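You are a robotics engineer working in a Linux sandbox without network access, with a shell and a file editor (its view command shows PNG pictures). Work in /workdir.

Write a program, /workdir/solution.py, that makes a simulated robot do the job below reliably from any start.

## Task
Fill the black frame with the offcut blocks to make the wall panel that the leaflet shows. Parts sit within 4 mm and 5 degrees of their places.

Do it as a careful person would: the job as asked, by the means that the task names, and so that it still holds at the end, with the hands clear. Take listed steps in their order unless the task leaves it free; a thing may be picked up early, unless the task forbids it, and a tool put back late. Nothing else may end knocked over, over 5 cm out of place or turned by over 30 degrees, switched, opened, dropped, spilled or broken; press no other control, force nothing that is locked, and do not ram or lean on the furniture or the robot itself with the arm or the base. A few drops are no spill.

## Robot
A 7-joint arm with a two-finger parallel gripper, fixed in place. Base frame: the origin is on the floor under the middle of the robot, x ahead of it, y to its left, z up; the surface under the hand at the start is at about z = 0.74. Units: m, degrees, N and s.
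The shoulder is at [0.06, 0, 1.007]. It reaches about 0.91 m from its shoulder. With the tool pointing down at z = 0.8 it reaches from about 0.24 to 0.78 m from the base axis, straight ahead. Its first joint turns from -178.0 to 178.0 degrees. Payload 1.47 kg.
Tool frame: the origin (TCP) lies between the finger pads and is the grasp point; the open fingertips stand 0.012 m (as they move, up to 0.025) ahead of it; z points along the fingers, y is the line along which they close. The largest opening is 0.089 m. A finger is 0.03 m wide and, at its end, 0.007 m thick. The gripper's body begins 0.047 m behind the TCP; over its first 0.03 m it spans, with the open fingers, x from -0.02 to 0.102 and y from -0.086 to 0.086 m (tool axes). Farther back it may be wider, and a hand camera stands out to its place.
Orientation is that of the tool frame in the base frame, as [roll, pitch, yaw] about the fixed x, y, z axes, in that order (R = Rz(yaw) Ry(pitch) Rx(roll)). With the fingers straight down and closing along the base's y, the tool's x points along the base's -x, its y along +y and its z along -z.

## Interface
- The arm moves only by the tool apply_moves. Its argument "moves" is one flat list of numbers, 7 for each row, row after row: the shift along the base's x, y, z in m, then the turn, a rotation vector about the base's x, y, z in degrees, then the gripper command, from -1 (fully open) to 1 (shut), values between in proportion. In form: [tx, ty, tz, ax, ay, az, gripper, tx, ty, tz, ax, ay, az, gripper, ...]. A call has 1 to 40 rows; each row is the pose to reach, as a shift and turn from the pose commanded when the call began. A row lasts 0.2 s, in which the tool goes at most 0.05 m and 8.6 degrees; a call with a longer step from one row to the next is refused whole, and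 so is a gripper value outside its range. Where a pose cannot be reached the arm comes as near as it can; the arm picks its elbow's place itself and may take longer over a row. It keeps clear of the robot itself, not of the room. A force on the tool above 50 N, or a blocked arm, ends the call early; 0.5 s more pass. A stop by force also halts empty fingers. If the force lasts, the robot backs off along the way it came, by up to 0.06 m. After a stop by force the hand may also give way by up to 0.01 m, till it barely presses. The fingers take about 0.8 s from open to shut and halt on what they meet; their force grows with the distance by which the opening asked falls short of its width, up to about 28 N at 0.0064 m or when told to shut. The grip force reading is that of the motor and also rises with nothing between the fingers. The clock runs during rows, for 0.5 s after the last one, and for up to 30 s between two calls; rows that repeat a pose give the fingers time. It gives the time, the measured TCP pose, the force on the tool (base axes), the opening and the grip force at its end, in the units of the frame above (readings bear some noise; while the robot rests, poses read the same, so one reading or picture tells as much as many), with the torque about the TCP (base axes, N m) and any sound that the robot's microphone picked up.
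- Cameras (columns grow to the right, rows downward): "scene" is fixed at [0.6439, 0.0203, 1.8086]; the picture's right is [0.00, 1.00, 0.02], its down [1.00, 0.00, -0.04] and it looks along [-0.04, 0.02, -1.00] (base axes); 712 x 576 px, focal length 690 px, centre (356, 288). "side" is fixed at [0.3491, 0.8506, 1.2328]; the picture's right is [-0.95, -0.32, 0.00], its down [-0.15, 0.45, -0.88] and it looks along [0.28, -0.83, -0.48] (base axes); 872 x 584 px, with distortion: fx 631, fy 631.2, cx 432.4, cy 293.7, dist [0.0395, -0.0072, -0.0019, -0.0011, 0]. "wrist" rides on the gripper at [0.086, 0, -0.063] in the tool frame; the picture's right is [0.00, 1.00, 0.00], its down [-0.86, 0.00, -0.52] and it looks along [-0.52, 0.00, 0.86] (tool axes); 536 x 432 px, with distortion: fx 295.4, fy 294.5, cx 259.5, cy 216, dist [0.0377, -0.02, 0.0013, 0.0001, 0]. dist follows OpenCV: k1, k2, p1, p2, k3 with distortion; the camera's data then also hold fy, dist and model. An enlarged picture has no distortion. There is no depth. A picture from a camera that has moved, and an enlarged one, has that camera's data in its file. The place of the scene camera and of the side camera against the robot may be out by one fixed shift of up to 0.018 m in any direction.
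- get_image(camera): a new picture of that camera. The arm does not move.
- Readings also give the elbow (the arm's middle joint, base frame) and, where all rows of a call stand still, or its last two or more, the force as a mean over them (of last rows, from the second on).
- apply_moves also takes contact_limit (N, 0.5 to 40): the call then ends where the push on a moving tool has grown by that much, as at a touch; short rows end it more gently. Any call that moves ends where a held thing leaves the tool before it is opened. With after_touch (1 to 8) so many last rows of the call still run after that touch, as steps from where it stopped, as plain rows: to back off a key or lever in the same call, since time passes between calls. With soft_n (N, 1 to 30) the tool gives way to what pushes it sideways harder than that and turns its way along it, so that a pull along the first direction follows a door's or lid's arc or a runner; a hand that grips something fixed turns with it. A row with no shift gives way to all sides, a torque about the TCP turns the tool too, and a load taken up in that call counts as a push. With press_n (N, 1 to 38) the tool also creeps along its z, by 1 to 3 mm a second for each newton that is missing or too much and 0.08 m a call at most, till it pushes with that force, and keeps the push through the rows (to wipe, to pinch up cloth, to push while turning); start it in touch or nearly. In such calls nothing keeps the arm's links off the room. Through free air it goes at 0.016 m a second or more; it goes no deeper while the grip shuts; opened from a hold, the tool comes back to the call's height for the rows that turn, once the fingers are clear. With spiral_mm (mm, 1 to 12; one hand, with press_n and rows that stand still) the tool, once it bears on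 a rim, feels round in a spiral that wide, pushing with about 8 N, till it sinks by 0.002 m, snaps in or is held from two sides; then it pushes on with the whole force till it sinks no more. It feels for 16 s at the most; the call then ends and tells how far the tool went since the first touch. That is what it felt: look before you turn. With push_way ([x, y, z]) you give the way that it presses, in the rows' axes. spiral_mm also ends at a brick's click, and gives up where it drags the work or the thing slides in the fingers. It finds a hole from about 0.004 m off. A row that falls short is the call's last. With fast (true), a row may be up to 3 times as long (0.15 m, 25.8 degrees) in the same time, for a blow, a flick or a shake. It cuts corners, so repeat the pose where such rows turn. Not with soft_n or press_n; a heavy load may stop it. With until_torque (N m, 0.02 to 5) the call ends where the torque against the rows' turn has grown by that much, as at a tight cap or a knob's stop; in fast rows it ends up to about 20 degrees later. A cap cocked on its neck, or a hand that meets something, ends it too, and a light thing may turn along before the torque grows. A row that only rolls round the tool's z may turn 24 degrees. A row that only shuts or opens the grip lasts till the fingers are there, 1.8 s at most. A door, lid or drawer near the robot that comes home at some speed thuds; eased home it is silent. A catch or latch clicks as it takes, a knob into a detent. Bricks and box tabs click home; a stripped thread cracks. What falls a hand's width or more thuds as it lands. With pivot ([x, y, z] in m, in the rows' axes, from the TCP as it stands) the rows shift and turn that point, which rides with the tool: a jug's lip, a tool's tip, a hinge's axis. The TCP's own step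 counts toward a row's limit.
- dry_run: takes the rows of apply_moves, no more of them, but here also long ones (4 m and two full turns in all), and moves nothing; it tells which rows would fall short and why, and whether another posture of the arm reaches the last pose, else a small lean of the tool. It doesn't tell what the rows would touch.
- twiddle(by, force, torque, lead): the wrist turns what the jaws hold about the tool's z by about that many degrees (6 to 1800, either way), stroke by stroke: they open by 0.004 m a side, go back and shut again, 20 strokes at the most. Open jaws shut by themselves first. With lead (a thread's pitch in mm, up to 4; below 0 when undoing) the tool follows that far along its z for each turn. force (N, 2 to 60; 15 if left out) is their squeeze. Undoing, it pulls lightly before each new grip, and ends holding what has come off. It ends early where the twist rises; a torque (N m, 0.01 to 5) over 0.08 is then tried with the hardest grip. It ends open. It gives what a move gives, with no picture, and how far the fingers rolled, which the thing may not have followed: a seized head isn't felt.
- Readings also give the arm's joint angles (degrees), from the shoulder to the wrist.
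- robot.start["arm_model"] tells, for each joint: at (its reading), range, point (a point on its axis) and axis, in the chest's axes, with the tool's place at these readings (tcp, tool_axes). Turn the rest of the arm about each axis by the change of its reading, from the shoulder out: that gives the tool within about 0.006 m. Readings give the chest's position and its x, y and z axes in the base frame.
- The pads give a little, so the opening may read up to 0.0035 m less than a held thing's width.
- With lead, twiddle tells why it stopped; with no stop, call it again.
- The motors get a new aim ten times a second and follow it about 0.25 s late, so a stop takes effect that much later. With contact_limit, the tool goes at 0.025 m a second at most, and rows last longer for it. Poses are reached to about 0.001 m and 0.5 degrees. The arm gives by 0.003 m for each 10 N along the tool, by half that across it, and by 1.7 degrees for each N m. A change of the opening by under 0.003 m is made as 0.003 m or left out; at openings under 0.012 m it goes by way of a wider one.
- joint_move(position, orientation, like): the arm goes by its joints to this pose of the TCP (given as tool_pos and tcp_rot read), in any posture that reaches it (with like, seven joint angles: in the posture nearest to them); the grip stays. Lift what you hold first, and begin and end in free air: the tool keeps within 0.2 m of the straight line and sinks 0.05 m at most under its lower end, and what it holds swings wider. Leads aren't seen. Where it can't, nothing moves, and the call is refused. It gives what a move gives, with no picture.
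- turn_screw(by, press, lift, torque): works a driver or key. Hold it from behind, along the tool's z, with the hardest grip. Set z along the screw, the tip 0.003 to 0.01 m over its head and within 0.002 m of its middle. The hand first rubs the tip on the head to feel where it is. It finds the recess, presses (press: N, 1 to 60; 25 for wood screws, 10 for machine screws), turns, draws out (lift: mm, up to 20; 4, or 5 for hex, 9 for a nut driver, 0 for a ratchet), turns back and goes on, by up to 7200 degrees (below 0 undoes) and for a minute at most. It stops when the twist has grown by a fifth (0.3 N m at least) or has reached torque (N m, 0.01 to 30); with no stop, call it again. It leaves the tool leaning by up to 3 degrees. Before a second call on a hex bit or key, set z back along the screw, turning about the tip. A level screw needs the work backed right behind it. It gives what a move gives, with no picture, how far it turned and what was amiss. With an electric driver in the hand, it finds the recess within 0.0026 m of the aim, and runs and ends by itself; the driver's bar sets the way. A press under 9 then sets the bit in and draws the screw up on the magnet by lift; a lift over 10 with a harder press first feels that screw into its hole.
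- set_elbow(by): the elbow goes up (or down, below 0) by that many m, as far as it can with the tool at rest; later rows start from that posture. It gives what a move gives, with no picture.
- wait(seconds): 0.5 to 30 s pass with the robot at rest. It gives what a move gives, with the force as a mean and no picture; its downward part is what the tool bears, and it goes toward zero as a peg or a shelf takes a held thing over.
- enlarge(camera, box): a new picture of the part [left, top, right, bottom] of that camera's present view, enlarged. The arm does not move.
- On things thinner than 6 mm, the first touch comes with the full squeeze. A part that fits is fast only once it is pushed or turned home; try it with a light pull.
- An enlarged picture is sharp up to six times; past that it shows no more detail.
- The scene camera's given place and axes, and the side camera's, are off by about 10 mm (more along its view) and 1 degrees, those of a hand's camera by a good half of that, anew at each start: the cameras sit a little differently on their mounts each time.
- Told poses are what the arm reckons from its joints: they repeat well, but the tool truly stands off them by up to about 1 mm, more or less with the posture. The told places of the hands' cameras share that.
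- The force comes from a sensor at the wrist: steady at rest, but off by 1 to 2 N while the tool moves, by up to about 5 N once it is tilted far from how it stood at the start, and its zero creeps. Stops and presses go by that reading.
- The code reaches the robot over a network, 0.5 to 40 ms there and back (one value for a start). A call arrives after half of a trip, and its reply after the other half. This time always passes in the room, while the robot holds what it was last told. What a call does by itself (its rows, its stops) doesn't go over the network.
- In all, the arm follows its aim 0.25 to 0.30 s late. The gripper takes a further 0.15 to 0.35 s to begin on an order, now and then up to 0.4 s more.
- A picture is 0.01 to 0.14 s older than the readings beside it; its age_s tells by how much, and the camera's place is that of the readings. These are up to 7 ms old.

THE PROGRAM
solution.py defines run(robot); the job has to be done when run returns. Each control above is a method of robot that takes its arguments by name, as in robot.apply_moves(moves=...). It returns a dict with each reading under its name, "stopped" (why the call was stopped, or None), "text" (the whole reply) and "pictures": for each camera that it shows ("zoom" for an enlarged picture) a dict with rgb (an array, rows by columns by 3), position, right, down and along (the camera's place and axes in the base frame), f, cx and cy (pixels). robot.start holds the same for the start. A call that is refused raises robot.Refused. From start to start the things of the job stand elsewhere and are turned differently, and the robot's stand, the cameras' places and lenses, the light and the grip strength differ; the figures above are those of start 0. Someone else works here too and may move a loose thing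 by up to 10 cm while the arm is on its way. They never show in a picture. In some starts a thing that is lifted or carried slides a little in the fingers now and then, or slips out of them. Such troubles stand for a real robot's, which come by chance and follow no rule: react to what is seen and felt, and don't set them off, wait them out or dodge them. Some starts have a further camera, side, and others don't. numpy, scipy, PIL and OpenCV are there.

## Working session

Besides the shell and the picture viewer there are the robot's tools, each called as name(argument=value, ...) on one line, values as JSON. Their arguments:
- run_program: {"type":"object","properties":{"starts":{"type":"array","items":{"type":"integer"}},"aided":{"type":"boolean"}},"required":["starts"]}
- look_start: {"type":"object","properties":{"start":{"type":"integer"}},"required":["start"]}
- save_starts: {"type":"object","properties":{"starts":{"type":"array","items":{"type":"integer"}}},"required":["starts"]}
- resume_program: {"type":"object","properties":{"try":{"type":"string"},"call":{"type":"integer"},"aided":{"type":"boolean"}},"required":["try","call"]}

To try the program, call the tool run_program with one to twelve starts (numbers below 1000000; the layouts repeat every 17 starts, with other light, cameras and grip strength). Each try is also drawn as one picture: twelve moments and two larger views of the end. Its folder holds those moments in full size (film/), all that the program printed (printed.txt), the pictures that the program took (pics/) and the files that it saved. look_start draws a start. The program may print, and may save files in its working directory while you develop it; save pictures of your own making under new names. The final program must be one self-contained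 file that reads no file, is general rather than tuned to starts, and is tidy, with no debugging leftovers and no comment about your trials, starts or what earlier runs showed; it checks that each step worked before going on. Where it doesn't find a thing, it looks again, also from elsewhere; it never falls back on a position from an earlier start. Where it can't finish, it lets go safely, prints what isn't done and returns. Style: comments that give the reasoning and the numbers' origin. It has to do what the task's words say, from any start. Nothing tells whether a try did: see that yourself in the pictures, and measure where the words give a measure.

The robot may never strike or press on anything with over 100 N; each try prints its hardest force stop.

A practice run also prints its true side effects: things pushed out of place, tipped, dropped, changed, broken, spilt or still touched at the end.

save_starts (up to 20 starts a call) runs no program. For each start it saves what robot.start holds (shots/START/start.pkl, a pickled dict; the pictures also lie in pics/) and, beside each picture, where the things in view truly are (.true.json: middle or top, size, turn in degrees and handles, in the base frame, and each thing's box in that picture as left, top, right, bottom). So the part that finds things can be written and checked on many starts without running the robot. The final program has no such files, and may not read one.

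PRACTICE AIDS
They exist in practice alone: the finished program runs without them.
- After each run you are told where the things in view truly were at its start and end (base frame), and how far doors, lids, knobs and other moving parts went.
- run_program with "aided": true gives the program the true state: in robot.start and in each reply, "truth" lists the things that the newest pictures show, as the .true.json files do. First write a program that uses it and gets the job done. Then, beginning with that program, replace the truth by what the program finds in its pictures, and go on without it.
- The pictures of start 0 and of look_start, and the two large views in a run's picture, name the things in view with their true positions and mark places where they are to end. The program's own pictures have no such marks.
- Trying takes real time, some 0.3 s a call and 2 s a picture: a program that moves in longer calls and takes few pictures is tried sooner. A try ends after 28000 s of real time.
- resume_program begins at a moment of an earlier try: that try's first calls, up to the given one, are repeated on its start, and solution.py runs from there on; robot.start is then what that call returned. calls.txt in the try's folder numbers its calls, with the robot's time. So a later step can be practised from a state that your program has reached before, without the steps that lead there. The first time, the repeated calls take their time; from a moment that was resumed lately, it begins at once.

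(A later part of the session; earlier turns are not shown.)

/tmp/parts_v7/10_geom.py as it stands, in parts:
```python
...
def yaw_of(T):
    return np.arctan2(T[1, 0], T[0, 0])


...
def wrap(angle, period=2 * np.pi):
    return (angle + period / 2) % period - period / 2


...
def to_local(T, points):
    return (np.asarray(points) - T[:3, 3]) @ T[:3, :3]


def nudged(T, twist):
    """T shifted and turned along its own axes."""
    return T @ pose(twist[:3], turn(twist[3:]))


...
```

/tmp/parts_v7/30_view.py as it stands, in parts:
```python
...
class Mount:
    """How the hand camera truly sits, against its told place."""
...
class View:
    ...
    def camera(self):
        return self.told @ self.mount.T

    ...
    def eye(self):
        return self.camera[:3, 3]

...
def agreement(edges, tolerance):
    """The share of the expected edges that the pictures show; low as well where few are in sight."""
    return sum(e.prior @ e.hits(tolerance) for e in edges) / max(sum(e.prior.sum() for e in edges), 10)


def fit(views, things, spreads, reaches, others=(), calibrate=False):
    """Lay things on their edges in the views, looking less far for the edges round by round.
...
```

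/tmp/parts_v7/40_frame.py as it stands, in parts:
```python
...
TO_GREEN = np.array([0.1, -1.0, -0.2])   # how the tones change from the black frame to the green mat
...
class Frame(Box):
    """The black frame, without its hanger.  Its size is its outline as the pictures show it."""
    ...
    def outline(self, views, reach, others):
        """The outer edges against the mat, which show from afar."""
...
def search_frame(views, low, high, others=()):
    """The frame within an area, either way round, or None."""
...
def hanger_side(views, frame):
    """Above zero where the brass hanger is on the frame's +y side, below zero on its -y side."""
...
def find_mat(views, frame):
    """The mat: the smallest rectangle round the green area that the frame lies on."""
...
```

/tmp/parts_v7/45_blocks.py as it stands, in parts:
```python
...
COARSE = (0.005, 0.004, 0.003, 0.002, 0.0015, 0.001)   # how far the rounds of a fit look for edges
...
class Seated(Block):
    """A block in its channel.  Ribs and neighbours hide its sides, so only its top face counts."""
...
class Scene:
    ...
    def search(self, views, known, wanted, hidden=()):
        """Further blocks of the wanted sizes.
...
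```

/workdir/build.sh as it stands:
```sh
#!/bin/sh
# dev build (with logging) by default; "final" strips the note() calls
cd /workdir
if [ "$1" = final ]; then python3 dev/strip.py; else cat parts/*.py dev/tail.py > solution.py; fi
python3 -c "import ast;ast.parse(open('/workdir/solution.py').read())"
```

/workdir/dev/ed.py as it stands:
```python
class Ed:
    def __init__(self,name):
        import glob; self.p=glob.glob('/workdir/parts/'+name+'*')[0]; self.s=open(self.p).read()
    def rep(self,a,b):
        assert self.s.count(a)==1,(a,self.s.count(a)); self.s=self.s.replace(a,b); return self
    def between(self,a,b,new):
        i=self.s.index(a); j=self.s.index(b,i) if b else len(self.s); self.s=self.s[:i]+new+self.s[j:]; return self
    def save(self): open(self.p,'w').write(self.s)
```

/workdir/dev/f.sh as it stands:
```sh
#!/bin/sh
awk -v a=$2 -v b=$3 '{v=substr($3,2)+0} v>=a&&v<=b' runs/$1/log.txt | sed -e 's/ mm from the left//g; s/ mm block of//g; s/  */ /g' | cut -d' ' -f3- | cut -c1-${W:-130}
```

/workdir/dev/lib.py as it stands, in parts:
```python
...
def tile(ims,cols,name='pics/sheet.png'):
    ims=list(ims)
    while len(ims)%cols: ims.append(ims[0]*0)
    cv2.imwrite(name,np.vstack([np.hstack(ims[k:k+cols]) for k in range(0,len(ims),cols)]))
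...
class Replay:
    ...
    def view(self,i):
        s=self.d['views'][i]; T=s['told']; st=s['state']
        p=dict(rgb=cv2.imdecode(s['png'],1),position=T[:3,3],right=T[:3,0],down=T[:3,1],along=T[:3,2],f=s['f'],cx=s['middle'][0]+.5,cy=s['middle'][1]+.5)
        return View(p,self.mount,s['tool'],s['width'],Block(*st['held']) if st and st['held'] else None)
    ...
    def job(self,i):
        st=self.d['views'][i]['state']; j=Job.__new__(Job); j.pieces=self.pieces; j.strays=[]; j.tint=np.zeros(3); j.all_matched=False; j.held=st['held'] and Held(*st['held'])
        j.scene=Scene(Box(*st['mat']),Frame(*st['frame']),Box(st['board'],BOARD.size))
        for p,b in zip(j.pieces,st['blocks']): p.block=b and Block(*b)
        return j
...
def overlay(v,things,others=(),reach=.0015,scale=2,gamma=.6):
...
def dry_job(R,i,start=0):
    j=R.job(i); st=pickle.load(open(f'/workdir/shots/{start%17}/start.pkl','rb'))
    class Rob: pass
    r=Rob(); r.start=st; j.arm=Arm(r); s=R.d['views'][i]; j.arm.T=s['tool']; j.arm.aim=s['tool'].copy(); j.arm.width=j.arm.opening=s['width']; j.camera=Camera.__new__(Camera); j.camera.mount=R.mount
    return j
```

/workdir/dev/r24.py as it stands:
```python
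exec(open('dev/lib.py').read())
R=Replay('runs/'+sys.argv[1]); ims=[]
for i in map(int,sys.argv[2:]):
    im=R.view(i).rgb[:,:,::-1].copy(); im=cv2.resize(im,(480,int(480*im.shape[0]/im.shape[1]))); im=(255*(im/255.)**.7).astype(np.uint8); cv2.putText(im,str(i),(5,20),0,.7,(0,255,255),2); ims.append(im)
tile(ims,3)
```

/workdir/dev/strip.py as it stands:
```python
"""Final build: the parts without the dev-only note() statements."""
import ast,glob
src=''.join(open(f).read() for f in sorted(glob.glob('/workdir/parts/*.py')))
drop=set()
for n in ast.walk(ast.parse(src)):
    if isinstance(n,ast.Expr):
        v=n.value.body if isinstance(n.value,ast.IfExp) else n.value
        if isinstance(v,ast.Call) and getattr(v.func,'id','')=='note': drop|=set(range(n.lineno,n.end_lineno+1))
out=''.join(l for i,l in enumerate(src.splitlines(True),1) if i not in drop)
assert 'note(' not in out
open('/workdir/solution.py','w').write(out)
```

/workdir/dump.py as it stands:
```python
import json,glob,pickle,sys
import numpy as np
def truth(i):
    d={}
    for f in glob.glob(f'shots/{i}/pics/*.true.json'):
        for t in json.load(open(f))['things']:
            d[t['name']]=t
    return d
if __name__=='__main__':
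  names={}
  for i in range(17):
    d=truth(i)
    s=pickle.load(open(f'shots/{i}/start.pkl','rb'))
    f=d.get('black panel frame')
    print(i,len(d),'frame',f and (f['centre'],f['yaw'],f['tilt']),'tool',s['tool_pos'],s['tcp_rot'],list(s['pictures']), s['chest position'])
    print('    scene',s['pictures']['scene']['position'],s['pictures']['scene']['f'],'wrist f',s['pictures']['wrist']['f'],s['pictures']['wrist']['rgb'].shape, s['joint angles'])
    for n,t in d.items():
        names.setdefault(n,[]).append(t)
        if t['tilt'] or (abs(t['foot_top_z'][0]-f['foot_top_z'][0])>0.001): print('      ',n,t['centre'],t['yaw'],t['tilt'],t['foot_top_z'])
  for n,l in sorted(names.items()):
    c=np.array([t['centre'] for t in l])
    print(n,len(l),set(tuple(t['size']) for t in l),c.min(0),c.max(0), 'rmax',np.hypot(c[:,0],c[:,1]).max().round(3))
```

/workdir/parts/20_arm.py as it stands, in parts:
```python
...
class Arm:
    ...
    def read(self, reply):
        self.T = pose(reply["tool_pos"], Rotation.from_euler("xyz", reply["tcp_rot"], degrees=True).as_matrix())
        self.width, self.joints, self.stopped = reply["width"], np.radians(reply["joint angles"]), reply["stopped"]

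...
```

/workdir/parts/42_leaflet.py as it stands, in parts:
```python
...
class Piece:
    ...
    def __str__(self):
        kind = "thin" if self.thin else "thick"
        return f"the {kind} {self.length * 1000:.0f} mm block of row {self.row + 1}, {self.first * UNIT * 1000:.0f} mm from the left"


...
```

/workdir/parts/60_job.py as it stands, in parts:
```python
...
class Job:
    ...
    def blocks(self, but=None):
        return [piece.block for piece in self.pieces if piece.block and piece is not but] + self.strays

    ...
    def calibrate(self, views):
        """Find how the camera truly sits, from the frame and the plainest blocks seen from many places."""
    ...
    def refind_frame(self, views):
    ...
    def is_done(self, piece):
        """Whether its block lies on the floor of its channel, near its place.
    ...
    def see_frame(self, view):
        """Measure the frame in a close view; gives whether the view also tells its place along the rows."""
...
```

```bash
cd /workdir; grep -v " spot " runs/021_start3/log.txt | sed -e 's/ mm from the left//g; s/ mm block of//g; s/  */ /g' | cut -c1-260 | head -60; python3 dev/r24.py 021_start3 7 9 15 17 21 24
```

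```text
 10 16 v3 candidate 0.26 [607.58 -3.96 760. ]
 11 16 v3 candidate 0.11 [588.83 267.01 760. ]
 11 16 v3 candidate 0.24 [608.35 -31.73 760. ]
 11 16 v3 candidate 0.066 [ 590.81 -297.58 760. ]
 11 16 v3 candidate 0.19 [615.94 -31.75 760. ]
 11 16 v3 candidate 0.13 [548.93 269.39 760. ]
 37 52 v19 candidate 0.26 [611.36 -5.14 760. ]
 38 52 v19 candidate 0.15 [624.07 -31.13 760. ]
 38 52 v19 candidate 0.14 [667.05 -30.96 760. ]
 38 52 v19 candidate 0.074 [516.72 -31.09 760. ]
 38 52 v19 candidate 0.037 [585.51 241.09 760. ]
 38 52 v19 candidate 0.021 [ 580.99 -268.23 760. ]
 51 66 v23 calibrated -0.70 0.53
 628 66 v23 colours [0.03 0.05 0.07 0.02 0.07 0.05 0.05 0.06 0.08 0.07 0.07 0.06 0.19 0.06 0.13 0.04 0.03 0.07]
 628 66 v23 stock mount [-1.29 -1.22 -0.19 -8.82 8.51 -3.44] frame [610.23 -7.71 760. ] -89.92 [313.68 221.68 16. ] missing ['the thin 120 row 3, 0'] strays [] leaning [] nnnnKKKKnnnKKKKnnnn
 628 66 v23 lay the thin 72 row 1, 216 1
 645 100 v24 look 0.45 d [-3.38 -0.22 0. ] [ 0. -0. -0.17] t18.0
 645 100 v24 TROUBLE the thin 72 row 1, 216 is no longer where it was
 675 141 v38 candidate 0.38 [610.02 -29.6 760. ]
 675 141 v38 candidate 0.22 [621.76 -29.6 760. ]
 675 141 v38 candidate 0.21 [663.3 -29.76 760. ]
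 675 141 v38 candidate 0.094 [557.15 -29.67 760. ]
 675 141 v38 candidate 0.11 [518.5 -29.59 760. ]
 675 141 v38 candidate 0.036 [575.09 242.11 760. ]
 676 141 v38 known the thin 96 row 1, 0 0.45 0.52 False d [-0.47 0.49 -0. ] [ 0. -0. 0.01] t16.0
 676 141 v38 known the thin 48 row 1, 96 0.45 0.54 False d [0.29 0.76 0.13] [-0. 0. 0.48] t18.0
 676 141 v38 known the thin 72 row 1, 144 0.45 0.40 False d [ 0.18 0.43 -0.09] [-0. 0. 0.26] t16.5
 676 141 v38 known the thick 48 row 2, 0 0.45 0.52 False d [ 0.35 0.1 -0.04] [-0. 0. 0.22] t30.7
 676 141 v38 known the thick 120 row 2, 48 0.45 0.53 False d [0.35 0.45 0. ] [ 0. 0. -0.19] t32.0
 676 141 v38 known the thick 48 row 2, 240 0.45 0.49 False d [-0.07 0.5 0.05] [ 0. -0. 0.01] t32.0
 676 141 v38 known the thin 72 row 3, 120 0.45 0.46 False d [ 0.12 0.77 -0.08] [-0. -0. 0.28] t17.6
 676 141 v38 known the thin 96 row 3, 192 0.45 0.50 False d [-0.94 0.42 0.24] [-0. -0. 0.24] t17.2
 676 141 v38 known the thick 48 row 4, 96 0.45 0.45 False d [-0.47 0.04 -0.02] [0. 0. 0.35] t30.9
 676 141 v38 known the thick 96 row 4, 144 0.45 0.51 False d [-0.44 0.19 -0.07] [-0. 0. 0.08] t31.3
 677 141 v38 known the thick 48 row 4, 240 0.45 0.52 False d [ 0.4 -0.04 0.13] [0. 0. 0.1] t32.0
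 677 141 v38 known the thin 72 row 5, 0 0.45 0.51 False d [-0.18 0.21 0. ] [ 0. -0. 0.02] t18.0
 677 141 v38 known the thin 48 row 5, 168 0.45 0.48 False d [-0.17 0.47 0.21] [-0. -0. -0.19] t18.0
 677 141 v38 known the thin 72 row 5, 216 0.45 0.53 False d [-0.28 0.09 -0.26] [-0. 0. -0.] t16.7
 896 141 v38 colours [0.05 0.07 0.07 0.04 0.08 0.08 0.05 0.06 0.07 0.07 0.09 0.09 0.16 0.07 0.11 0.04 0.03 0.06]
 896 141 v38 stock mount [-1.29 -1.22 -0.19 -8.82 8.51 -3.44] frame [609.9 -29.55 760. ] -89.95 [313.68 221.68 16. ] missing ['the thin 120 row 3, 0'] strays [] leaning [] nnnnKKKKnnnKKKKnnnn
 896 141 v38 lay the thick 48 row 2, 0 1
 914 178 v39 look 0.44 d [-6.79 3.28 0.07] [-0. 0. -0.26] t30.9
 914 178 v39 TROUBLE the thick 48 row 2, 0 is no longer where it was
 941 214 v53 candidate 0.41 [610.3 -29.46 760. ]
 941 214 v53 candidate 0.22 [661.7 -28.36 760. ]
 941 214 v53 candidate 0.091 [517.68 -29.46 760. ]
 941 214 v53 candidate 0.026 [588.83 248.21 760. ]
 942 214 v53 candidate 0.030 [ 594.49 -296.89 760. ]
 942 214 v53 candidate 0.032 [866.76 27.12 760. ]
 942 214 v53 known the thin 96 row 1, 0 0.45 0.52 False d [ 0.54 -1.08 -0. ] [-0. 0. -0.1] t16.0
 942 214 v53 known the thin 48 row 1, 96 0.45 0.48 False d [-0.93 0.42 0. ] [-0. -0. 0.87] t18.0
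 942 214 v53 known the thin 72 row 1, 216 0.45 0.52 False d [ 0.11 -0.58 0.04] [ 0. 0. -0.22] t18.0
 942 214 v53 known the thick 120 row 2, 48 0.45 0.47 False d [ 0.37 -0.63 0. ] [ 0. 0. -0.02] t32.0
 943 214 v53 known the thin 96 row 3, 192 0.45 0.49 False d [ 0.13 -0.3 0.04] [-0. 0. -0.04] t17.2
 943 214 v53 known the thick 48 row 4, 96 0.45 0.51 False d [ 0.1 -0.26 0.13] [-0. 0. -0.78] t31.4
 943 214 v53 known the thick 48 row 4, 240 0.45 0.44 False d [-0.18 -0.22 0. ] [ 0. -0. -0.08] t32.0
 943 214 v53 known the thin 72 row 5, 0 0.45 0.45 False d [-0.07 -0.14 -0.03] [ 0. -0. -0.16] t17.9
 943 214 v53 known the thin 48 row 5, 168 0.45 0.45 False d [ 0.02 -1.16 0.02] [-0. 0. -0.04] t18.0
 943 214 v53 known the thin 72 row 5, 216 0.45 0.52 False d [ 0. -0.13 -0.08] [-0. -0. 0.54] t16.5
 1145 214 v53 colours [0.03 0.04 0.09 0.02 0.08 0.09 0.03 0.03 0.08 0.06 0.09 0.08 0.16 0.04 0.14 0.04 0.03 0.08]
```

View /workdir/pics/sheet.png

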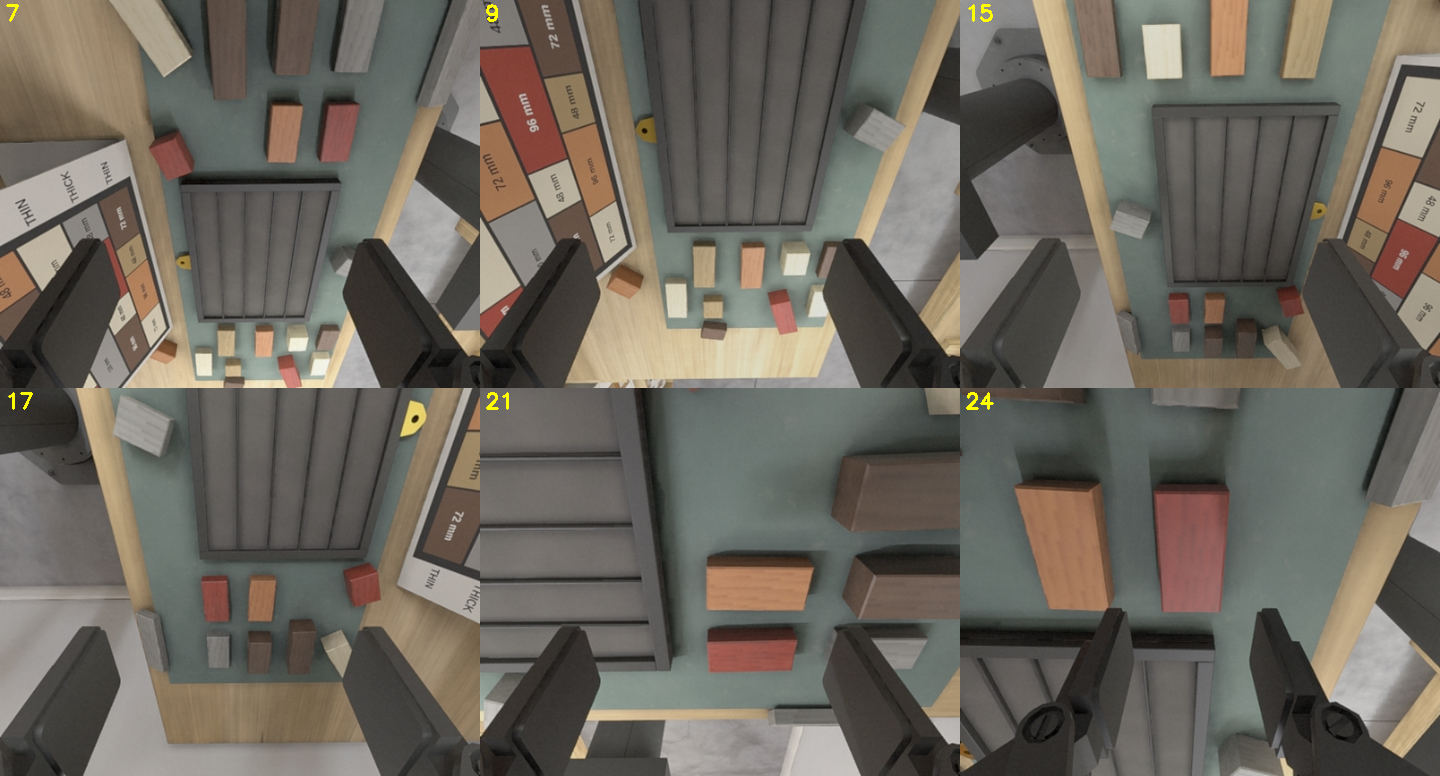

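```bash
cd /workdir; cat dev/r33.py; for d in runs/01[2-9]_* runs/02*; do [ -f $d/log.txt ] && echo "$d $(grep -m1 calibrated $d/log.txt | awk '{print $5,$6}') $(grep -m1 -o 'mount \[[^]]*\]' $d/log.txt | tr -s ' ')"; done
```

```text
exec(open('dev/lib.py').read())
for run in sys.argv[1:]:
    R=Replay('runs/'+run); final=R.mount.error; R.mount=Mount(); j=dry_job(R,6); j.camera.mount=R.mount
    V=R.views(6,20); extra=iter(R.views(20,24)); j.look_from=lambda T: next(extra); j.board=lambda: j.scene.board
    j.scene.frame=search_frame(R.views(0,4),(0.2,-.6),(1,.6)); j.scene.mat=find_mat(R.views(0,4),j.scene.frame)
    j.refind_frame(V); j.calibrate(V); f=j.scene.frame
    print(run,(R.mount.error*1e3).round(),(final*1e3).round(),f.centre,np.degrees(yaw_of(f.T)).round(1),'%.2f'%agreement(f.outline(V,0.002,[]),0.001),'%.2f'%hanger_side(V,f),flush=True)
runs/012_start17  mount [-1.72 -0.95 2.9 8.04 7.69 -4.54]
runs/012_start20  mount [ 3.86 1.1 10.02 4.75 3.96 -7.26]
runs/012_start21  mount [-1.68 -4.35 3.36 -0.69 -7.15 -2.84]
runs/012_start23  mount [ 0.38 -0.36 -1.54 5.48 6.03 9.12]
runs/014_start23  mount [ 0.08 -0.21 -1.62 5.78 6.72 8.92]
runs/015_start26  mount [-2.06 1.62 -1.24 9.52 -4.94 0.94]
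runs/015_start27  mount [ 5.44 -4.34 13.35 6.54 -11.9 3.26]
runs/015_start28  mount [ 5.78 6.59 7.17 1.78 13.67 0.82]
runs/016_start18  mount [-0.23 8.27 -5.96 17.69 2.73 4.85]
runs/016_start19  mount [-2.17 3.77 -0.7 2.26 -0.61 1.25]
runs/016_start27  mount [ 5.34 -4.29 13.35 6.68 -11.67 3.57]
runs/016_start30  mount [-5.76 6.82 11.88 1.93 -3.18 -3.46]
runs/017_start22  mount [ 0.51 -1.74 -4.59 4.96 2.91 16.05]
runs/017_start24  mount [ 0.42 -1.01 2.45 5.39 -5.83 0.78]
runs/017_start44  mount [ 0.33 -0.97 -12.99 5.8 0.15 5.54]
runs/018_start29  mount [ 4.34 -2.49 -2.5 4.72 3.1 -10.34]
runs/018_start31  mount [ 1.66 -1.59 -2.85 -4.66 -8.14 -2.56]
runs/018_start32  mount [ 4.37 0.5 10.48 -2.57 -3.73 -4.01]
runs/018_start33  mount [-0.96 -1.79 12.88 -0.44 -0.56 -2.88]
runs/018_start34  mount [ 0.03 -9.64 4.55 -7.46 -0.37 0.35]
runs/018_start61  mount [ -3.8 -1.09 8.48 -10.89 -6.56 -2.9 ]
runs/019_start29 -1.28 0.80 mount [ 4.52 -2.55 -2.37 4.39 2.65 -10.76]
runs/019_start34 -1.20 0.76 mount [-0.16 4.33 13.25 -8.25 0.26 -0.35]
runs/020_start37 -1.35 0.76 mount [ 2.67 -2.41 -2.95 12.53 -5.27 -8.78]
runs/020_start38 -1.28 0.77 mount [2.26 5.88 0.17 8.93 9.95 2.88]
runs/020_start40 -1.27 0.66 mount [ 6.42 0.45 -3. -0.49 4.04 10.04]
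runs/020_start46 -1.31 0.73 mount [-1.81 3.9 4.44 0.61 -3.78 2.53]
runs/020_start51 -1.25 0.72 mount [ 4.48 -1.82 2.63 3.97 -1.47 7.7 ]
runs/020_start78 -1.41 0.77 mount [ 1.34 5.01 2.77 -1.65 -5.86 1.8 ]
runs/021_start1 -0.98 0.73 mount [ 2.15 4.61 2.8 4.91 0.96 -0.4 ]
runs/021_start11 0.75 0.59 mount [-4.04 -6.5 -7.06 3.8 -0.18 -4.49]
runs/021_start3 -0.70 0.53 mount [-1.29 -1.22 -0.19 -8.82 8.51 -3.44]
runs/021_start8 -1.23 0.77 mount [ 1.51 -4.25 -10.77 5.9 -3.58 -2.75]
```

```bash
cd /workdir; grep -v -E " (spot|candidate|colours) " runs/021_start11/log.txt | sed -e 's/ mm from the left//g; s/ mm block of//g; s/  */ /g' | cut -c1-170 | grep -B5 -A1 -E "TROUBLE the (frame|fingers)" | head -70
```

```text
 64 72 v23 calibrated 0.75 0.59
 90 72 v23 stock mount [-4.04 -6.5 -7.06 3.8 -0.18 -4.49] frame [449.46 5.67 760. ] 171.15 [312.42 220.42 16. ] missing [] strays [] leaning [] nnnnKKKKnnnKKKKnnnn
 90 72 v23 lay the thin 96 row 1, 0 -1
 104 98 v24 look 0.87 d [0.19 0.5 0. ] [ 0. -0. 0.04] t16.6
 107 102 v24 TROUBLE the fingers met something on the way down to the thin 96 row 1, 0
 141 145 v38 known the thin 96 row 1, 0 0.45 0.077 True d [-0.52 -0.49 0. ] [ 0. -0. -1.18] t16.6
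--
 544 544 v104 lay the thin 72 row 5, 0 -1
 547 548 v105 look 0.81 d [0.11 0.16 0. ] [-0. 0. -0.] t18.0
 552 553 v105 held 0.036 0.000 [-0.57 0. 24.2 ]
 559 558 v106 in hand 0.86 0.64 d [ 1.64 -0.64 1.54] [ 0. -0.19 -0. ] t18.0
 559 558 v106 frame 0.55 [0.95 0.51 4.38] d [-0.1 0.18 0.11] [0. 0. 0.02] t16.0
 559 558 v106 TROUBLE the frame is no longer where it was
 562 561 v107 in hand 0.88 0.70 d [ 0.41 -0.23 0.33] [ 0. -0.32 0. ] t18.0
--
 612 610 v122 lay the thin 72 row 5, 0 -1
 622 628 v123 look 0.82 d [-0.21 0.31 0. ] [-0. 0. 0.01] t18.0
 627 634 v123 held 0.036 0.000 [ 0.38 0. 24.3 ]
 630 636 v124 in hand 0.88 0.31 d [ 0.82 -0.31 0.97] [ 0. -0.18 0. ] t18.0
 630 636 v124 frame 0.60 [0.84 0.45 3.83] d [0.38 0.19 0.13] [-0. 0. 0.13] t16.0
 630 636 v124 TROUBLE the frame is no longer where it was
 633 639 v125 in hand 0.88 0.37 d [0.24 0.19 0.24] [ 0. -0.17 0. ] t18.0
--
 684 692 v140 lay the thin 72 row 5, 0 -1
 694 709 v141 look 0.82 d [-0.02 0.14 0. ] [-0. 0. -0.12] t18.0
 698 714 v141 held 0.036 0.000 [ 0.6 -0. 24. ]
 701 717 v142 in hand 0.87 0.81 d [ 0.76 -0.81 0.9 ] [-0. -0.25 -0. ] t18.0
 701 717 v142 frame 0.60 [0.98 0.37 3.33] d [-0.01 0.14 0.01] [0. 0. 0.1] t16.0
 701 717 v142 TROUBLE the frame is no longer where it was
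 704 719 v143 in hand 0.87 0.71 d [ 0.23 -0.13 0.4 ] [-0. -0.29 -0. ] t18.0
--
 756 772 v158 lay the thin 72 row 5, 0 -1
 765 785 v159 look 0.83 d [-0.06 0.17 0. ] [-0. 0. -0.04] t18.0
 769 791 v159 held 0.036 0.000 [-0.25 0. 23.7 ]
 772 793 v160 in hand 0.86 0.73 d [ 0.94 -0.73 0.91] [ 0. -0.29 -0. ] t18.0
 772 793 v160 frame 0.58 [0.99 0.48 4.07] d [-0.02 -0.08 0.15] [ 0. -0. -0.04] t16.0
 772 793 v160 TROUBLE the frame is no longer where it was
 775 796 v161 in hand 0.87 0.73 d [ 0.26 -0.11 0.33] [ 0. -0.29 0. ] t18.0
```

```bash
cd /workdir; cat > dev/r40.py <<'E'
exec(open('dev/lib.py').read())
R=Replay('runs/021_start11'); ims=[]
for i in (106,124):
    j=R.job(i); v=R.view(i); ims.append(overlay(v,[j.scene.frame],j.blocks(),scale=1.3))
v=R.view(21); j=R.job(24); ims.append(overlay(v,[j.scene.frame],j.blocks(),scale=1.3))
v=R.view(9); ims.append(overlay(v,[j.scene.frame],j.blocks(),scale=1.3))
tile(ims,2)
E
python3 dev/r40.py; dev/f.sh 021_start11 176 184 | grep -v -E "candidate|spot|colours"
```

```text
845 v176 known the thin 72 row 3, 120 0.40 0.54 False d [0.07 0.01 0. ] [-0. -0. -0.05] t18.0
845 v176 stock mount [-4.04 -6.5 -7.06 3.8 -0.18 -4.49] frame [450.49 5.48 760. ] 171.31 [312.42 220.42 16. ] missing [] strays []
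845 v176 lay the thin 72 row 5, 0 -1
862 v177 look 0.82 d [0.02 0.01 0. ] [-0. 0. 0.06] t18.0
867 v177 held 0.036 0.000 [ 0.43 -0. 23.7 ]
870 v178 in hand 0.86 0.60 d [ 0.75 -0.6 0.83] [-0. -0.36 -0. ] t18.0
870 v178 frame 0.69 [0.41 0.46 3.75] d [1.23 0.2 0.14] [-0. 0. 0.09] t16.0
875 v178 down 0.67 [-2. -0.7 5.6] [1.58 0.27 0.83]
879 v179 frame 0.63 [0.65 0.26 2.33] d [ 0.09 -0.11 0.22] [ 0. 0. -0.1] t16.0
879 v179 placed 0.93 [ 1. -0.12] 0.041
879 v179 lay the thin 96 row 5, 72 -1.00
887 v180 look 0.87 d [0.2 0.2 0.06] [0. 0. 0.05] t16.7
892 v180 held 0.036 0.000 [ 0.52 -0. 23.76]
897 v181 in hand 0.84 0.47 d [ 1.29 -0.47 -0.21] [-0. -0.1 -0. ] t16.7
897 v181 frame 0.87 [0.84 0.31 3.67] d [-0.37 -0.01 0.05] [0. 0. 0.06] t16.0
897 v181 neighbour 0.70 d [ 0.13 -0.01 0. ] [ 0. -0. -0.] t18.0
902 v181 pushed 5.64 [-0.1 -0.2 -0.7] [ 5.28 0.02 10.18]
904 v181 down -0.049 [-1.2 -0.5 3.4] [ 5.64 0.66 -0.02]
907 v182 frame 0.88 [0.8 0.16 1.89] d [-0.42 -0.01 0.17] [ 0. 0. -0.04] t16.0
907 v182 placed 0.70 [-1.74 -0.41] -0.009
907 v182 lay the thin 48 row 5, 168 -1.00
911 v183 look 0.83 d [0.5 0.07 0. ] [-0. 0. -0.02] t18.0
916 v183 held 0.036 0.000 [-0.16 -0. 23.9 ]
920 v184 in hand 0.85 0.29 d [ 2.04 -0.29 1.21] [-0. -0.18 -0. ] t18.0
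920 v184 frame 0.93 [0.73 0.22 3.78] d [ 0.06 -0.23 0.11] [-0. 0. 0.05] t16.0
920 v184 neighbour 0.70 d [-0.42 0.02 -0. ] [-0. 0. 0.02] t16.7
925 v184 pushed 3.50 [ 0.2 -0.5 -1. ] [ 3.69 -0.2 10.2 ]
928 v184 down 0.89 [ 0.2 -0.7 0. ] [3.81 0.33 1. ]
```

View /workdir/pics/sheet.png

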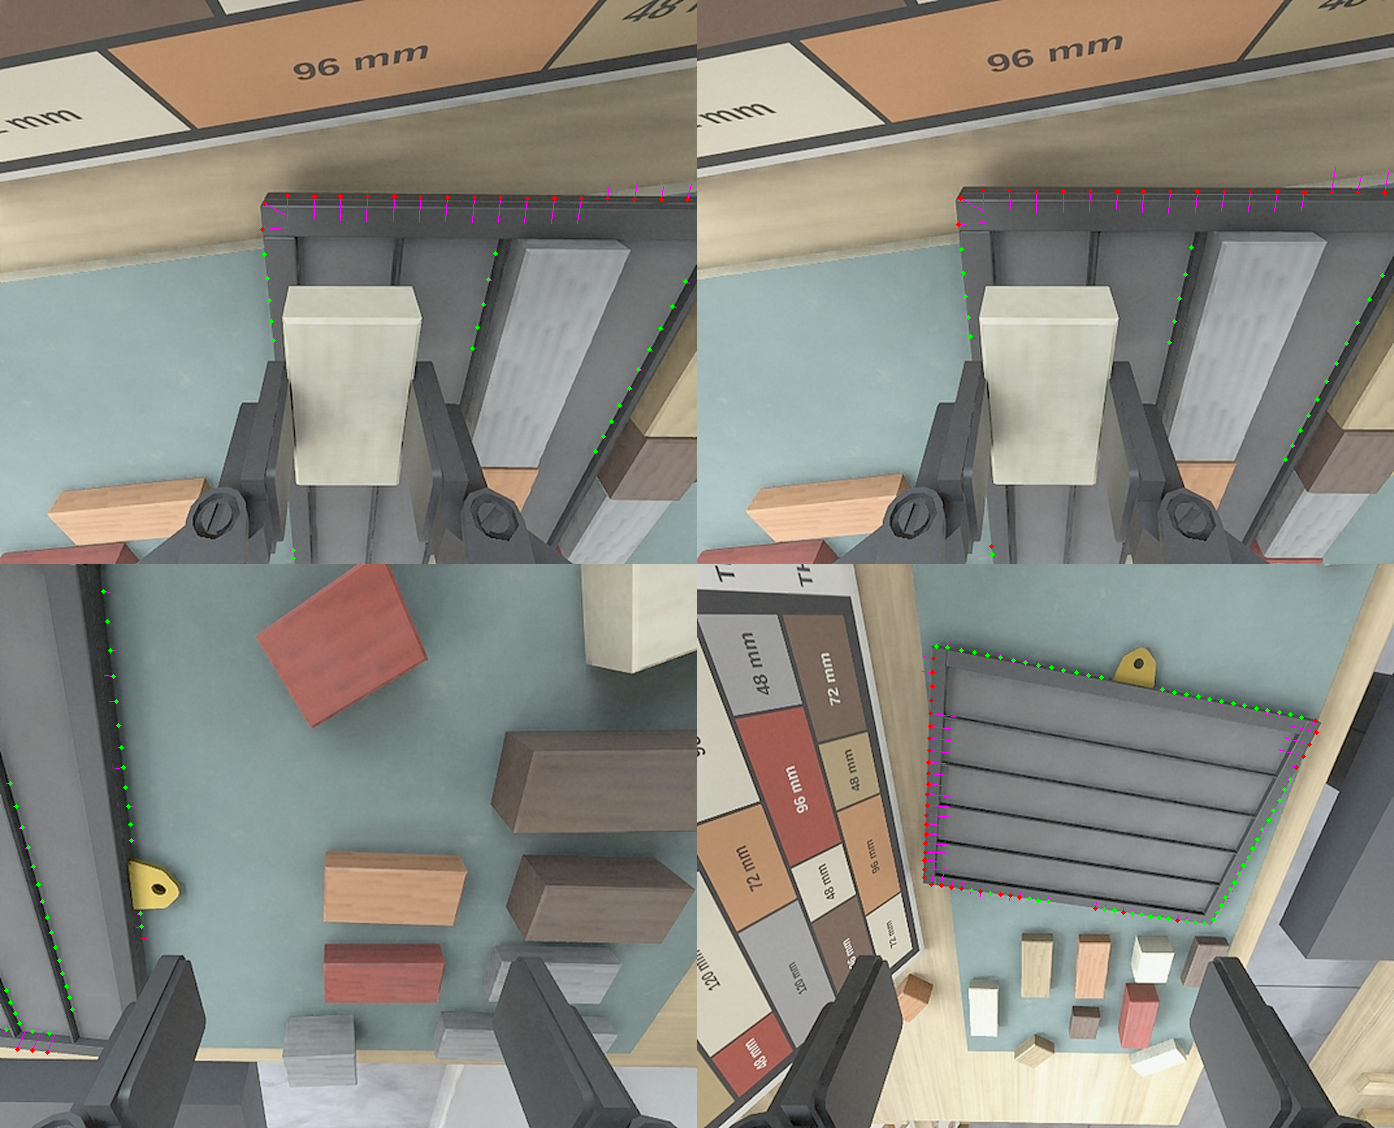

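```bash
cd /workdir; cat > /tmp/e.py <<'E'
import sys; sys.path.insert(0,'dev')
from ed import Ed
e=Ed('30_view')
e.rep('''        """With outward, an edge counts only as far as the tones change that way on leaving the box."""''',
      '''        """With outward, an edge counts only as far as the tones change in one of those ways on leaving the box."""''')
e.rep('''        slope = np.linalg.norm(slope, axis=2) if outward is None else np.maximum(slope @ outward, 0)
''','''        slope = np.linalg.norm(slope, axis=2) if outward is None else np.inner(slope, outward).max(axis=2, initial=0)
''').save()
e=Ed('40_frame')
e.rep('''TO_WHITE = np.array([1.0, 0.0, 0.0])
''','''TO_WOOD = np.array([0.1, 0.2, 0.7])      # and to the table, where the frame overhangs the mat
TO_WHITE = np.array([1.0, 0.0, 0.0])
''')
e.rep('''        """The outer edges against the mat, which show from afar."""
        found = []
''','''        """The outer edges, which show from afar.  A wide search for wood would catch the blocks nearby."""
        found, beyond = [], [TO_GREEN, TO_WOOD] if reach < 0.0045 else [TO_GREEN]
''')
e.rep("[*others, *view.held], TO_GREEN))","[*others, *view.held], beyond))")
e.rep("[*others, *view.held], -TO_WHITE))","[*others, *view.held], [-TO_WHITE]))").save()
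Ed('42_leaflet').rep("outward=TO_WHITE)","outward=[TO_WHITE])").save()
e=Ed('60_job')
e.rep('''        (frame,), _ = fit(views, [scene.frame], [Frame.LYING], (0.012, 0.008) + COARSE, calibrate=True)
''','''        # As yet, views from opposite sides may put the frame some 30 mm apart.
        (frame,), _ = fit(views, [scene.frame], [Frame.LYING], (0.03, 0.025, 0.018, 0.012, 0.008) + COARSE, calibrate=True)
''').save()
E
python3 /tmp/e.py; cat > dev/r41.py <<'E'
# calibration under random mount errors
exec(open('dev/lib.py').read())
def cal(R,E=None):
    R.mount=Mount(); j=dry_job(R,6); j.camera.mount=R.mount
    def vs(a,b):
        out=[]
        for i in range(a,b):
            s=R.d['views'][i]; T=s['told']
            if E is not None: s['told']=T@E
            out.append(R.view(i)); s['told']=T
        return out
    n=int(re.search(r' v(\d+) +stock',R.log).group(1))+1
    for p in j.pieces: p.block=None
    V=vs(n-18,n-4); extra=iter(vs(n-4,n)); j.look_from=lambda T: next(extra); j.board=lambda: j.scene.board
    V0=vs(0,4); j.scene.frame=search_frame(V0,(0.2,-.6),(1,.6))
    if j.scene.frame is None: return None,'no frame',0,0
    j.scene.mat=find_mat(V0,j.scene.frame)
    try: j.refind_frame(V); j.calibrate(V)
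    except Trouble as t: return None,str(t),0,0
    f=j.scene.frame
    return R.mount.T.copy(),f,agreement(f.outline(V,0.002,[]),0.001),hanger_side(V,f)
if __name__=='__main__':
  N=int(sys.argv[1]); rng=np.random.default_rng(1)
  for run in sys.argv[2:]:
    R=Replay('runs/'+run); R.log=open('runs/'+run+'/log.txt').read(); final=R.mount.error; t=time.time()
    M,f,a,h=cal(R)
    print(run,(R.mount.error*1e3).round(1),(final*1e3).round(1),f.centre,np.degrees(yaw_of(f.T)).round(1),'%.2f %.2f'%(a,h),'%.0fs'%(time.time()-t),flush=True)
    for k in range(N):
        e=rng.normal(size=6)*(.006,.006,.012,.012,.01,.01)
        M2,f2,a,h=cal(R,M@np.linalg.inv(nudged(np.eye(4),e)))
        if M2 is None: print('    FAIL',(e*1e3).round(),f2); continue
        d=(R.mount.error-e)*1e3; bad=np.abs(d).max()>3 or math.dist(f.centre,f2.centre)>.002 or abs(wrap(yaw_of(f.T)-yaw_of(f2.T)))>.02
        print('    BAD ' if bad else '    ok  ',(e*1e3).round(),'%.1f'%np.abs(d).max(),'%.1f'%(math.dist(f.centre,f2.centre)*1e3),'%.2f %.2f'%(a,h),flush=True)
E
(timeout 560 python3 dev/r41.py 6 021_start11 020_start40 019_start34 > /tmp/a.txt 2>&1 &) ; timeout 560 python3 dev/r41.py 6 021_start3 020_start51 020_start46; sleep 5; cat /tmp/a.txt
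```

```text
021_start3 [-1.2  9.2  6.7 -5.3  9.5 -2.4] [-1.3 -1.2 -0.2 -8.8  8.5 -3.4] [ 0.61  -0.018  0.76 ] -89.9 0.71 1.21 9s
    ok   [  2.   5.   4. -16.   9.   4.] 0.1 0.0 0.71 1.21
    ok   [-3.  3.  4.  4.  0.  5.] 0.1 0.0 0.71 1.21
    ok   [-4. -1. -6.  7.  0. -3.] 0.2 0.0 0.71 1.21
    ok   [-5. -2.  0. -3. 13. 10.] 0.3 0.1 0.71 1.21
    FAIL [-16. -11.  -2.  -5.   2.   2.] the views do not agree on the frame and its hanger
    ok   [13. -7. -5. 25.  6.  7.] 0.2 0.0 0.71 1.21
020_start51 [ 4.5 -1.8  2.7  4.1 -1.5  7.7] [ 4.5 -1.8  2.6  4.  -1.5  7.7] [0.659 0.032 0.76 ] -90.0 0.72 1.25 8s
    ok   [ -3. -10.   2.   1. -12.  -7.] 0.2 0.0 0.73 1.25
    ok   [-0. -6. -1.  1.  0. -5.] 0.2 0.0 0.72 1.25
    ok   [  4.   5.   4. -10.   7.  -5.] 0.1 0.0 0.72 1.25
    ok   [  5.  -6.  11.  -0. -12.  -3.] 0.2 0.0 0.72 1.25
    ok   [  0.   2. -12. -13.   2.  -5.] 0.0 0.0 0.71 1.25
    ok   [  1.   5. -20.   3.  12.  -3.] 0.3 0.0 0.72 1.25
020_start46 [-1.8  3.9  4.4  0.6 -3.8  2.5] [-1.8  3.9  4.4  0.6 -3.8  2.5] [ 0.509 -0.021  0.76 ] -90.0 0.72 1.09 9s
    ok   [ -5.   5.   3.  11.  -3. -15.] 0.0 0.0 0.72 1.09
    ok   [ -1.  -3.   9.   2. -16. -12.] 0.1 0.0 0.72 1.09
    ok   [ 5.  4. -8. -0.  4.  5.] 0.2 0.0 0.72 1.09
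    ok   [  5.   2.  -1.  -3.  11. -23.] 0.1 0.0 0.72 1.09
    ok   [ -1.   0. -17.   4.  -7.   9.] 0.1 0.0 0.72 1.09
    ok   [ -1.   4.  15.   5.  -9. -15.] 0.1 0.0 0.72 1.09
021_start11 [-4.1 -6.4 -6.8  3.9  0.  -4.6] [-4.  -6.5 -7.1  3.8 -0.2 -4.5] [0.451 0.006 0.76 ] 171.2 0.70 0.58 9s
    ok   [  2.   5.   4. -16.   9.   4.] 0.1 0.0 0.71 0.60
    ok   [-3.  3.  4.  4.  0.  5.] 0.2 0.0 0.71 0.59
    ok   [-4. -1. -6.  7.  0. -3.] 0.1 0.0 0.70 0.58
    ok   [-5. -2.  0. -3. 13. 10.] 0.1 0.0 0.70 0.58
    FAIL [-16. -11.  -2.  -5.   2.   2.] the views do not agree on the frame and its hanger
    ok   [13. -7. -5. 25.  6.  7.] 0.4 0.1 0.68 0.60
020_start40 [ 6.5  0.4 -2.9 -0.6  3.8 10.2] [ 6.4  0.5 -3.  -0.5  4.  10. ] [ 0.567 -0.028  0.76 ] -169.0 0.78 1.05 7s
    ok   [ -3. -10.   2.   1. -12.  -7.] 0.2 0.0 0.78 1.05
    ok   [-0. -6. -1.  1.  0. -5.] 0.1 0.0 0.79 1.05
    ok   [  4.   5.   4. -10.   7.  -5.] 0.1 0.1 0.79 1.05
    ok   [  5.  -6.  11.  -0. -12.  -3.] 0.1 0.0 0.79 1.05
    ok   [  0.   2. -12. -13.   2.  -5.] 0.1 0.0 0.78 1.05
    ok   [  1.   5. -20.   3.  12.  -3.] 0.1 0.0 0.77 1.05
019_start34 [-0.2  4.4 13.3 -8.2  0.3 -0.4] [-0.2  4.3 13.3 -8.2  0.3 -0.3] [0.661 0.03  0.76 ] -90.0 0.76 1.10 8s
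    ok   [ -5.   5.   3.  11.  -3. -15.] 0.1 0.0 0.76 1.10
    ok   [ -1.  -3.   9.   2. -16. -12.] 0.2 0.0 0.76 1.10
    ok   [ 5.  4. -8. -0.  4.  5.] 0.1 0.0 0.76 1.10
    ok   [  5.   2.  -1.  -3.  11. -23.] 0.2 0.0 0.76 1.11
    ok   [ -1.   0. -17.   4.  -7.   9.] 0.2 0.0 0.76 1.10
    ok   [ -1.   4.  15.   5.  -9. -15.] 0.1 0.0 0.76 1.10
```

```bash
cd /workdir; cat > /tmp/e.py <<'E'
import sys; sys.path.insert(0,'dev')
from ed import Ed
e=Ed('60_job')
e.rep('''    def calibrate(self, views):
        """Find how the camera truly sits, from the frame and the plainest blocks seen from many places."""
''','''    def calibrate(self, views, least=0.6):
        """Find how the camera truly sits, from the frame and the plainest blocks seen from many places.

        With the right answer some 0.7 of the frame's outline is in its place, and the brass counts 0.6 or more.
        """
''')
e.rep("if abs(side) < 0.4 or agreement(frame.outline(views, 0.002, []), 0.001) < 0.45:","if abs(side) < 0.25 or agreement(frame.outline(views, 0.002, []), 0.001) < least:")
e.rep('''            self.calibrate(self.views)
''','''            self.calibrate(self.views, 0.6 - 0.05 * min(variant, 3))   # in poor light, less may have to do
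''').rep("def calibrate(self, views, least=0.6):","def calibrate(self, views, least):").save()
E
python3 /tmp/e.py; sed -i 's/j.calibrate(V)/j.calibrate(V,.6)/; s/(.006,.006,.012,.012,.01,.01)/(.005,.007,.011,.011,.01,.01)/; s/default_rng(1)/default_rng(len(sys.argv[2])+int(sys.argv[2][-1]))/' dev/r41.py
(timeout 570 python3 dev/r41.py 4 020_start37 020_start38 020_start78 021_start1 021_start8 019_start29 018_start31 018_start32 018_start33 018_start61 017_start22 > /tmp/a.txt 2>&1 &) ; timeout 570 python3 dev/r41.py 4 017_start24 017_start44 016_start18 016_start19 016_start27 016_start30 015_start26 015_start28 014_start23 012_start20 012_start21 > /tmp/b.txt 2>&1; sleep 8; cat /tmp/a.txt /tmp/b.txt | grep -c " ok "; cat /tmp/a.txt /tmp/b.txt | grep -v " ok " | sed -E 's/\[[^]]*\] \[[^]]*\] \[/[/' | cut -c1-150
```

```text
86
020_start37 [ 0.61  -0.018  0.76 ] -90.0 0.78 1.28 7s
020_start38 [ 0.459 -0.02   0.76 ] -90.0 0.79 1.29 6s
020_start78 [0.558 0.08  0.76 ] -89.9 0.77 1.31 7s
021_start1 [ 0.559 -0.019  0.76 ] -89.9 0.74 0.87 8s
021_start8 [0.61  0.029 0.76 ] -90.1 0.77 1.24 8s
    FAIL [  9.  15.  -4. -31.  -4.   6.] the frame is not to be seen
019_start29 [ 0.51  -0.018  0.76 ] -89.9 0.81 1.24 9s
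018_start31 [ 0.511 -0.02   0.76 ] -90.0 0.71 1.22 7s
018_start32 [ 0.561 -0.02   0.76 ] -90.0 0.76 1.31 9s
018_start33 [ 0.508 -0.076  0.76 ] -89.8 0.63 1.06 6s
018_start61 [0.559 0.081 0.76 ] -89.9 0.70 1.27 8s
017_start22 [ 0.481 -0.013  0.76 ] -88.1 0.79 1.27 9s
    FAIL [ 11.   5.  -0.  -9.  27. -19.] the views do not agree on the frame and its hanger
017_start24 [0.559 0.03  0.76 ] -90.0 0.76 1.20 7s
017_start44 [0.561 0.081 0.76 ] -89.9 0.72 1.25 8s
016_start18 [ 0.559 -0.018  0.76 ] -89.9 0.81 1.14 9s
016_start19 [ 0.509 -0.02   0.76 ] -90.0 0.68 1.27 8s
016_start27 [0.559 0.081 0.76 ] -89.9 0.66 1.21 7s
016_start30 [0.56 0.03 0.76] -90.0 0.78 1.05 10s
015_start26 [0.61 0.08 0.76] -90.0 0.75 1.28 8s
015_start28 [0.45  0.006 0.76 ] 171.3 0.78 1.10 8s
014_start23 [ 0.564 -0.029  0.76 ] -169.0 0.79 0.75 7s
012_start20 [ 0.609 -0.019  0.76 ] -89.9 0.71 1.29 7s
012_start21 [ 0.459 -0.022  0.76 ] -90.0 0.71 1.07 8s
```

```bash
cd /workdir; cat > dev/r42.py <<'E'
# see_frame again on all close views of a run
exec(open('dev/lib.py').read())
out=[]
def note(t,*a):
    if t=='frame': out.append((a[0],a[1][0],to_local(a[3].T,a[2].centre)[0]*1e3))
for run in sys.argv[1:]:
    R=Replay('runs/'+run); L=open('runs/'+run+'/log.txt').read(); res=[]
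    for m in re.finditer(r' v(\d+) +frame (\S+) \[ *(\S+)',L):
        i=int(m.group(1)); j=R.job(i)
        for p in j.pieces:
            if j.is_done(p): p.block=Seated(p.block.T,p.block.size)
        try: j.see_frame(R.view(i))
        except Trouble: pass
        res.append((i,float(m.group(2)),float(m.group(3)),*out[-1]))
    res=np.array(res); print(run,'share old/new min',res[:,1].min(),res[:,3].min().round(2),'median',np.median(res[:,1]),np.median(res[:,3]).round(2),'worse by .05:',(res[:,3]<res[:,1]-.05).sum(),'max shift',np.abs(res[:,5]).max().round(1))
    print(res[np.isin(res[:,0],(106,124,142,160,178))].round(2)) if run=='021_start11' else None
E
python3 dev/r42.py 021_start11 020_start40 020_start51 021_start8
```

```text
021_start11 share old/new min 0.52 0.7 median 0.855 0.91 worse by .05: 2 max shift 2.2
[[106.     0.55   0.95   0.88   0.32  -0.97]
 [124.     0.6    0.84   0.88   0.33  -1.39]
 [142.     0.6    0.98   0.87   0.34  -1.03]
 [160.     0.58   0.99   0.88   0.31  -1.17]
 [178.     0.69   0.41   0.9    0.31  -1.24]]
020_start40 share old/new min 0.53 0.61 median 0.87 0.89 worse by .05: 1 max shift 1.7
020_start51 share old/new min 0.81 0.64 median 0.89 0.89 worse by .05: 3 max shift 1.4
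021_start8 share old/new min 0.8 0.66 median 0.89 0.89 worse by .05: 2 max shift 0.7
```

```bash
cd /workdir; ./build.sh; rm -rf /tmp/parts_v8; cp -r parts /tmp/parts_v8
```

```text
(no output)
```

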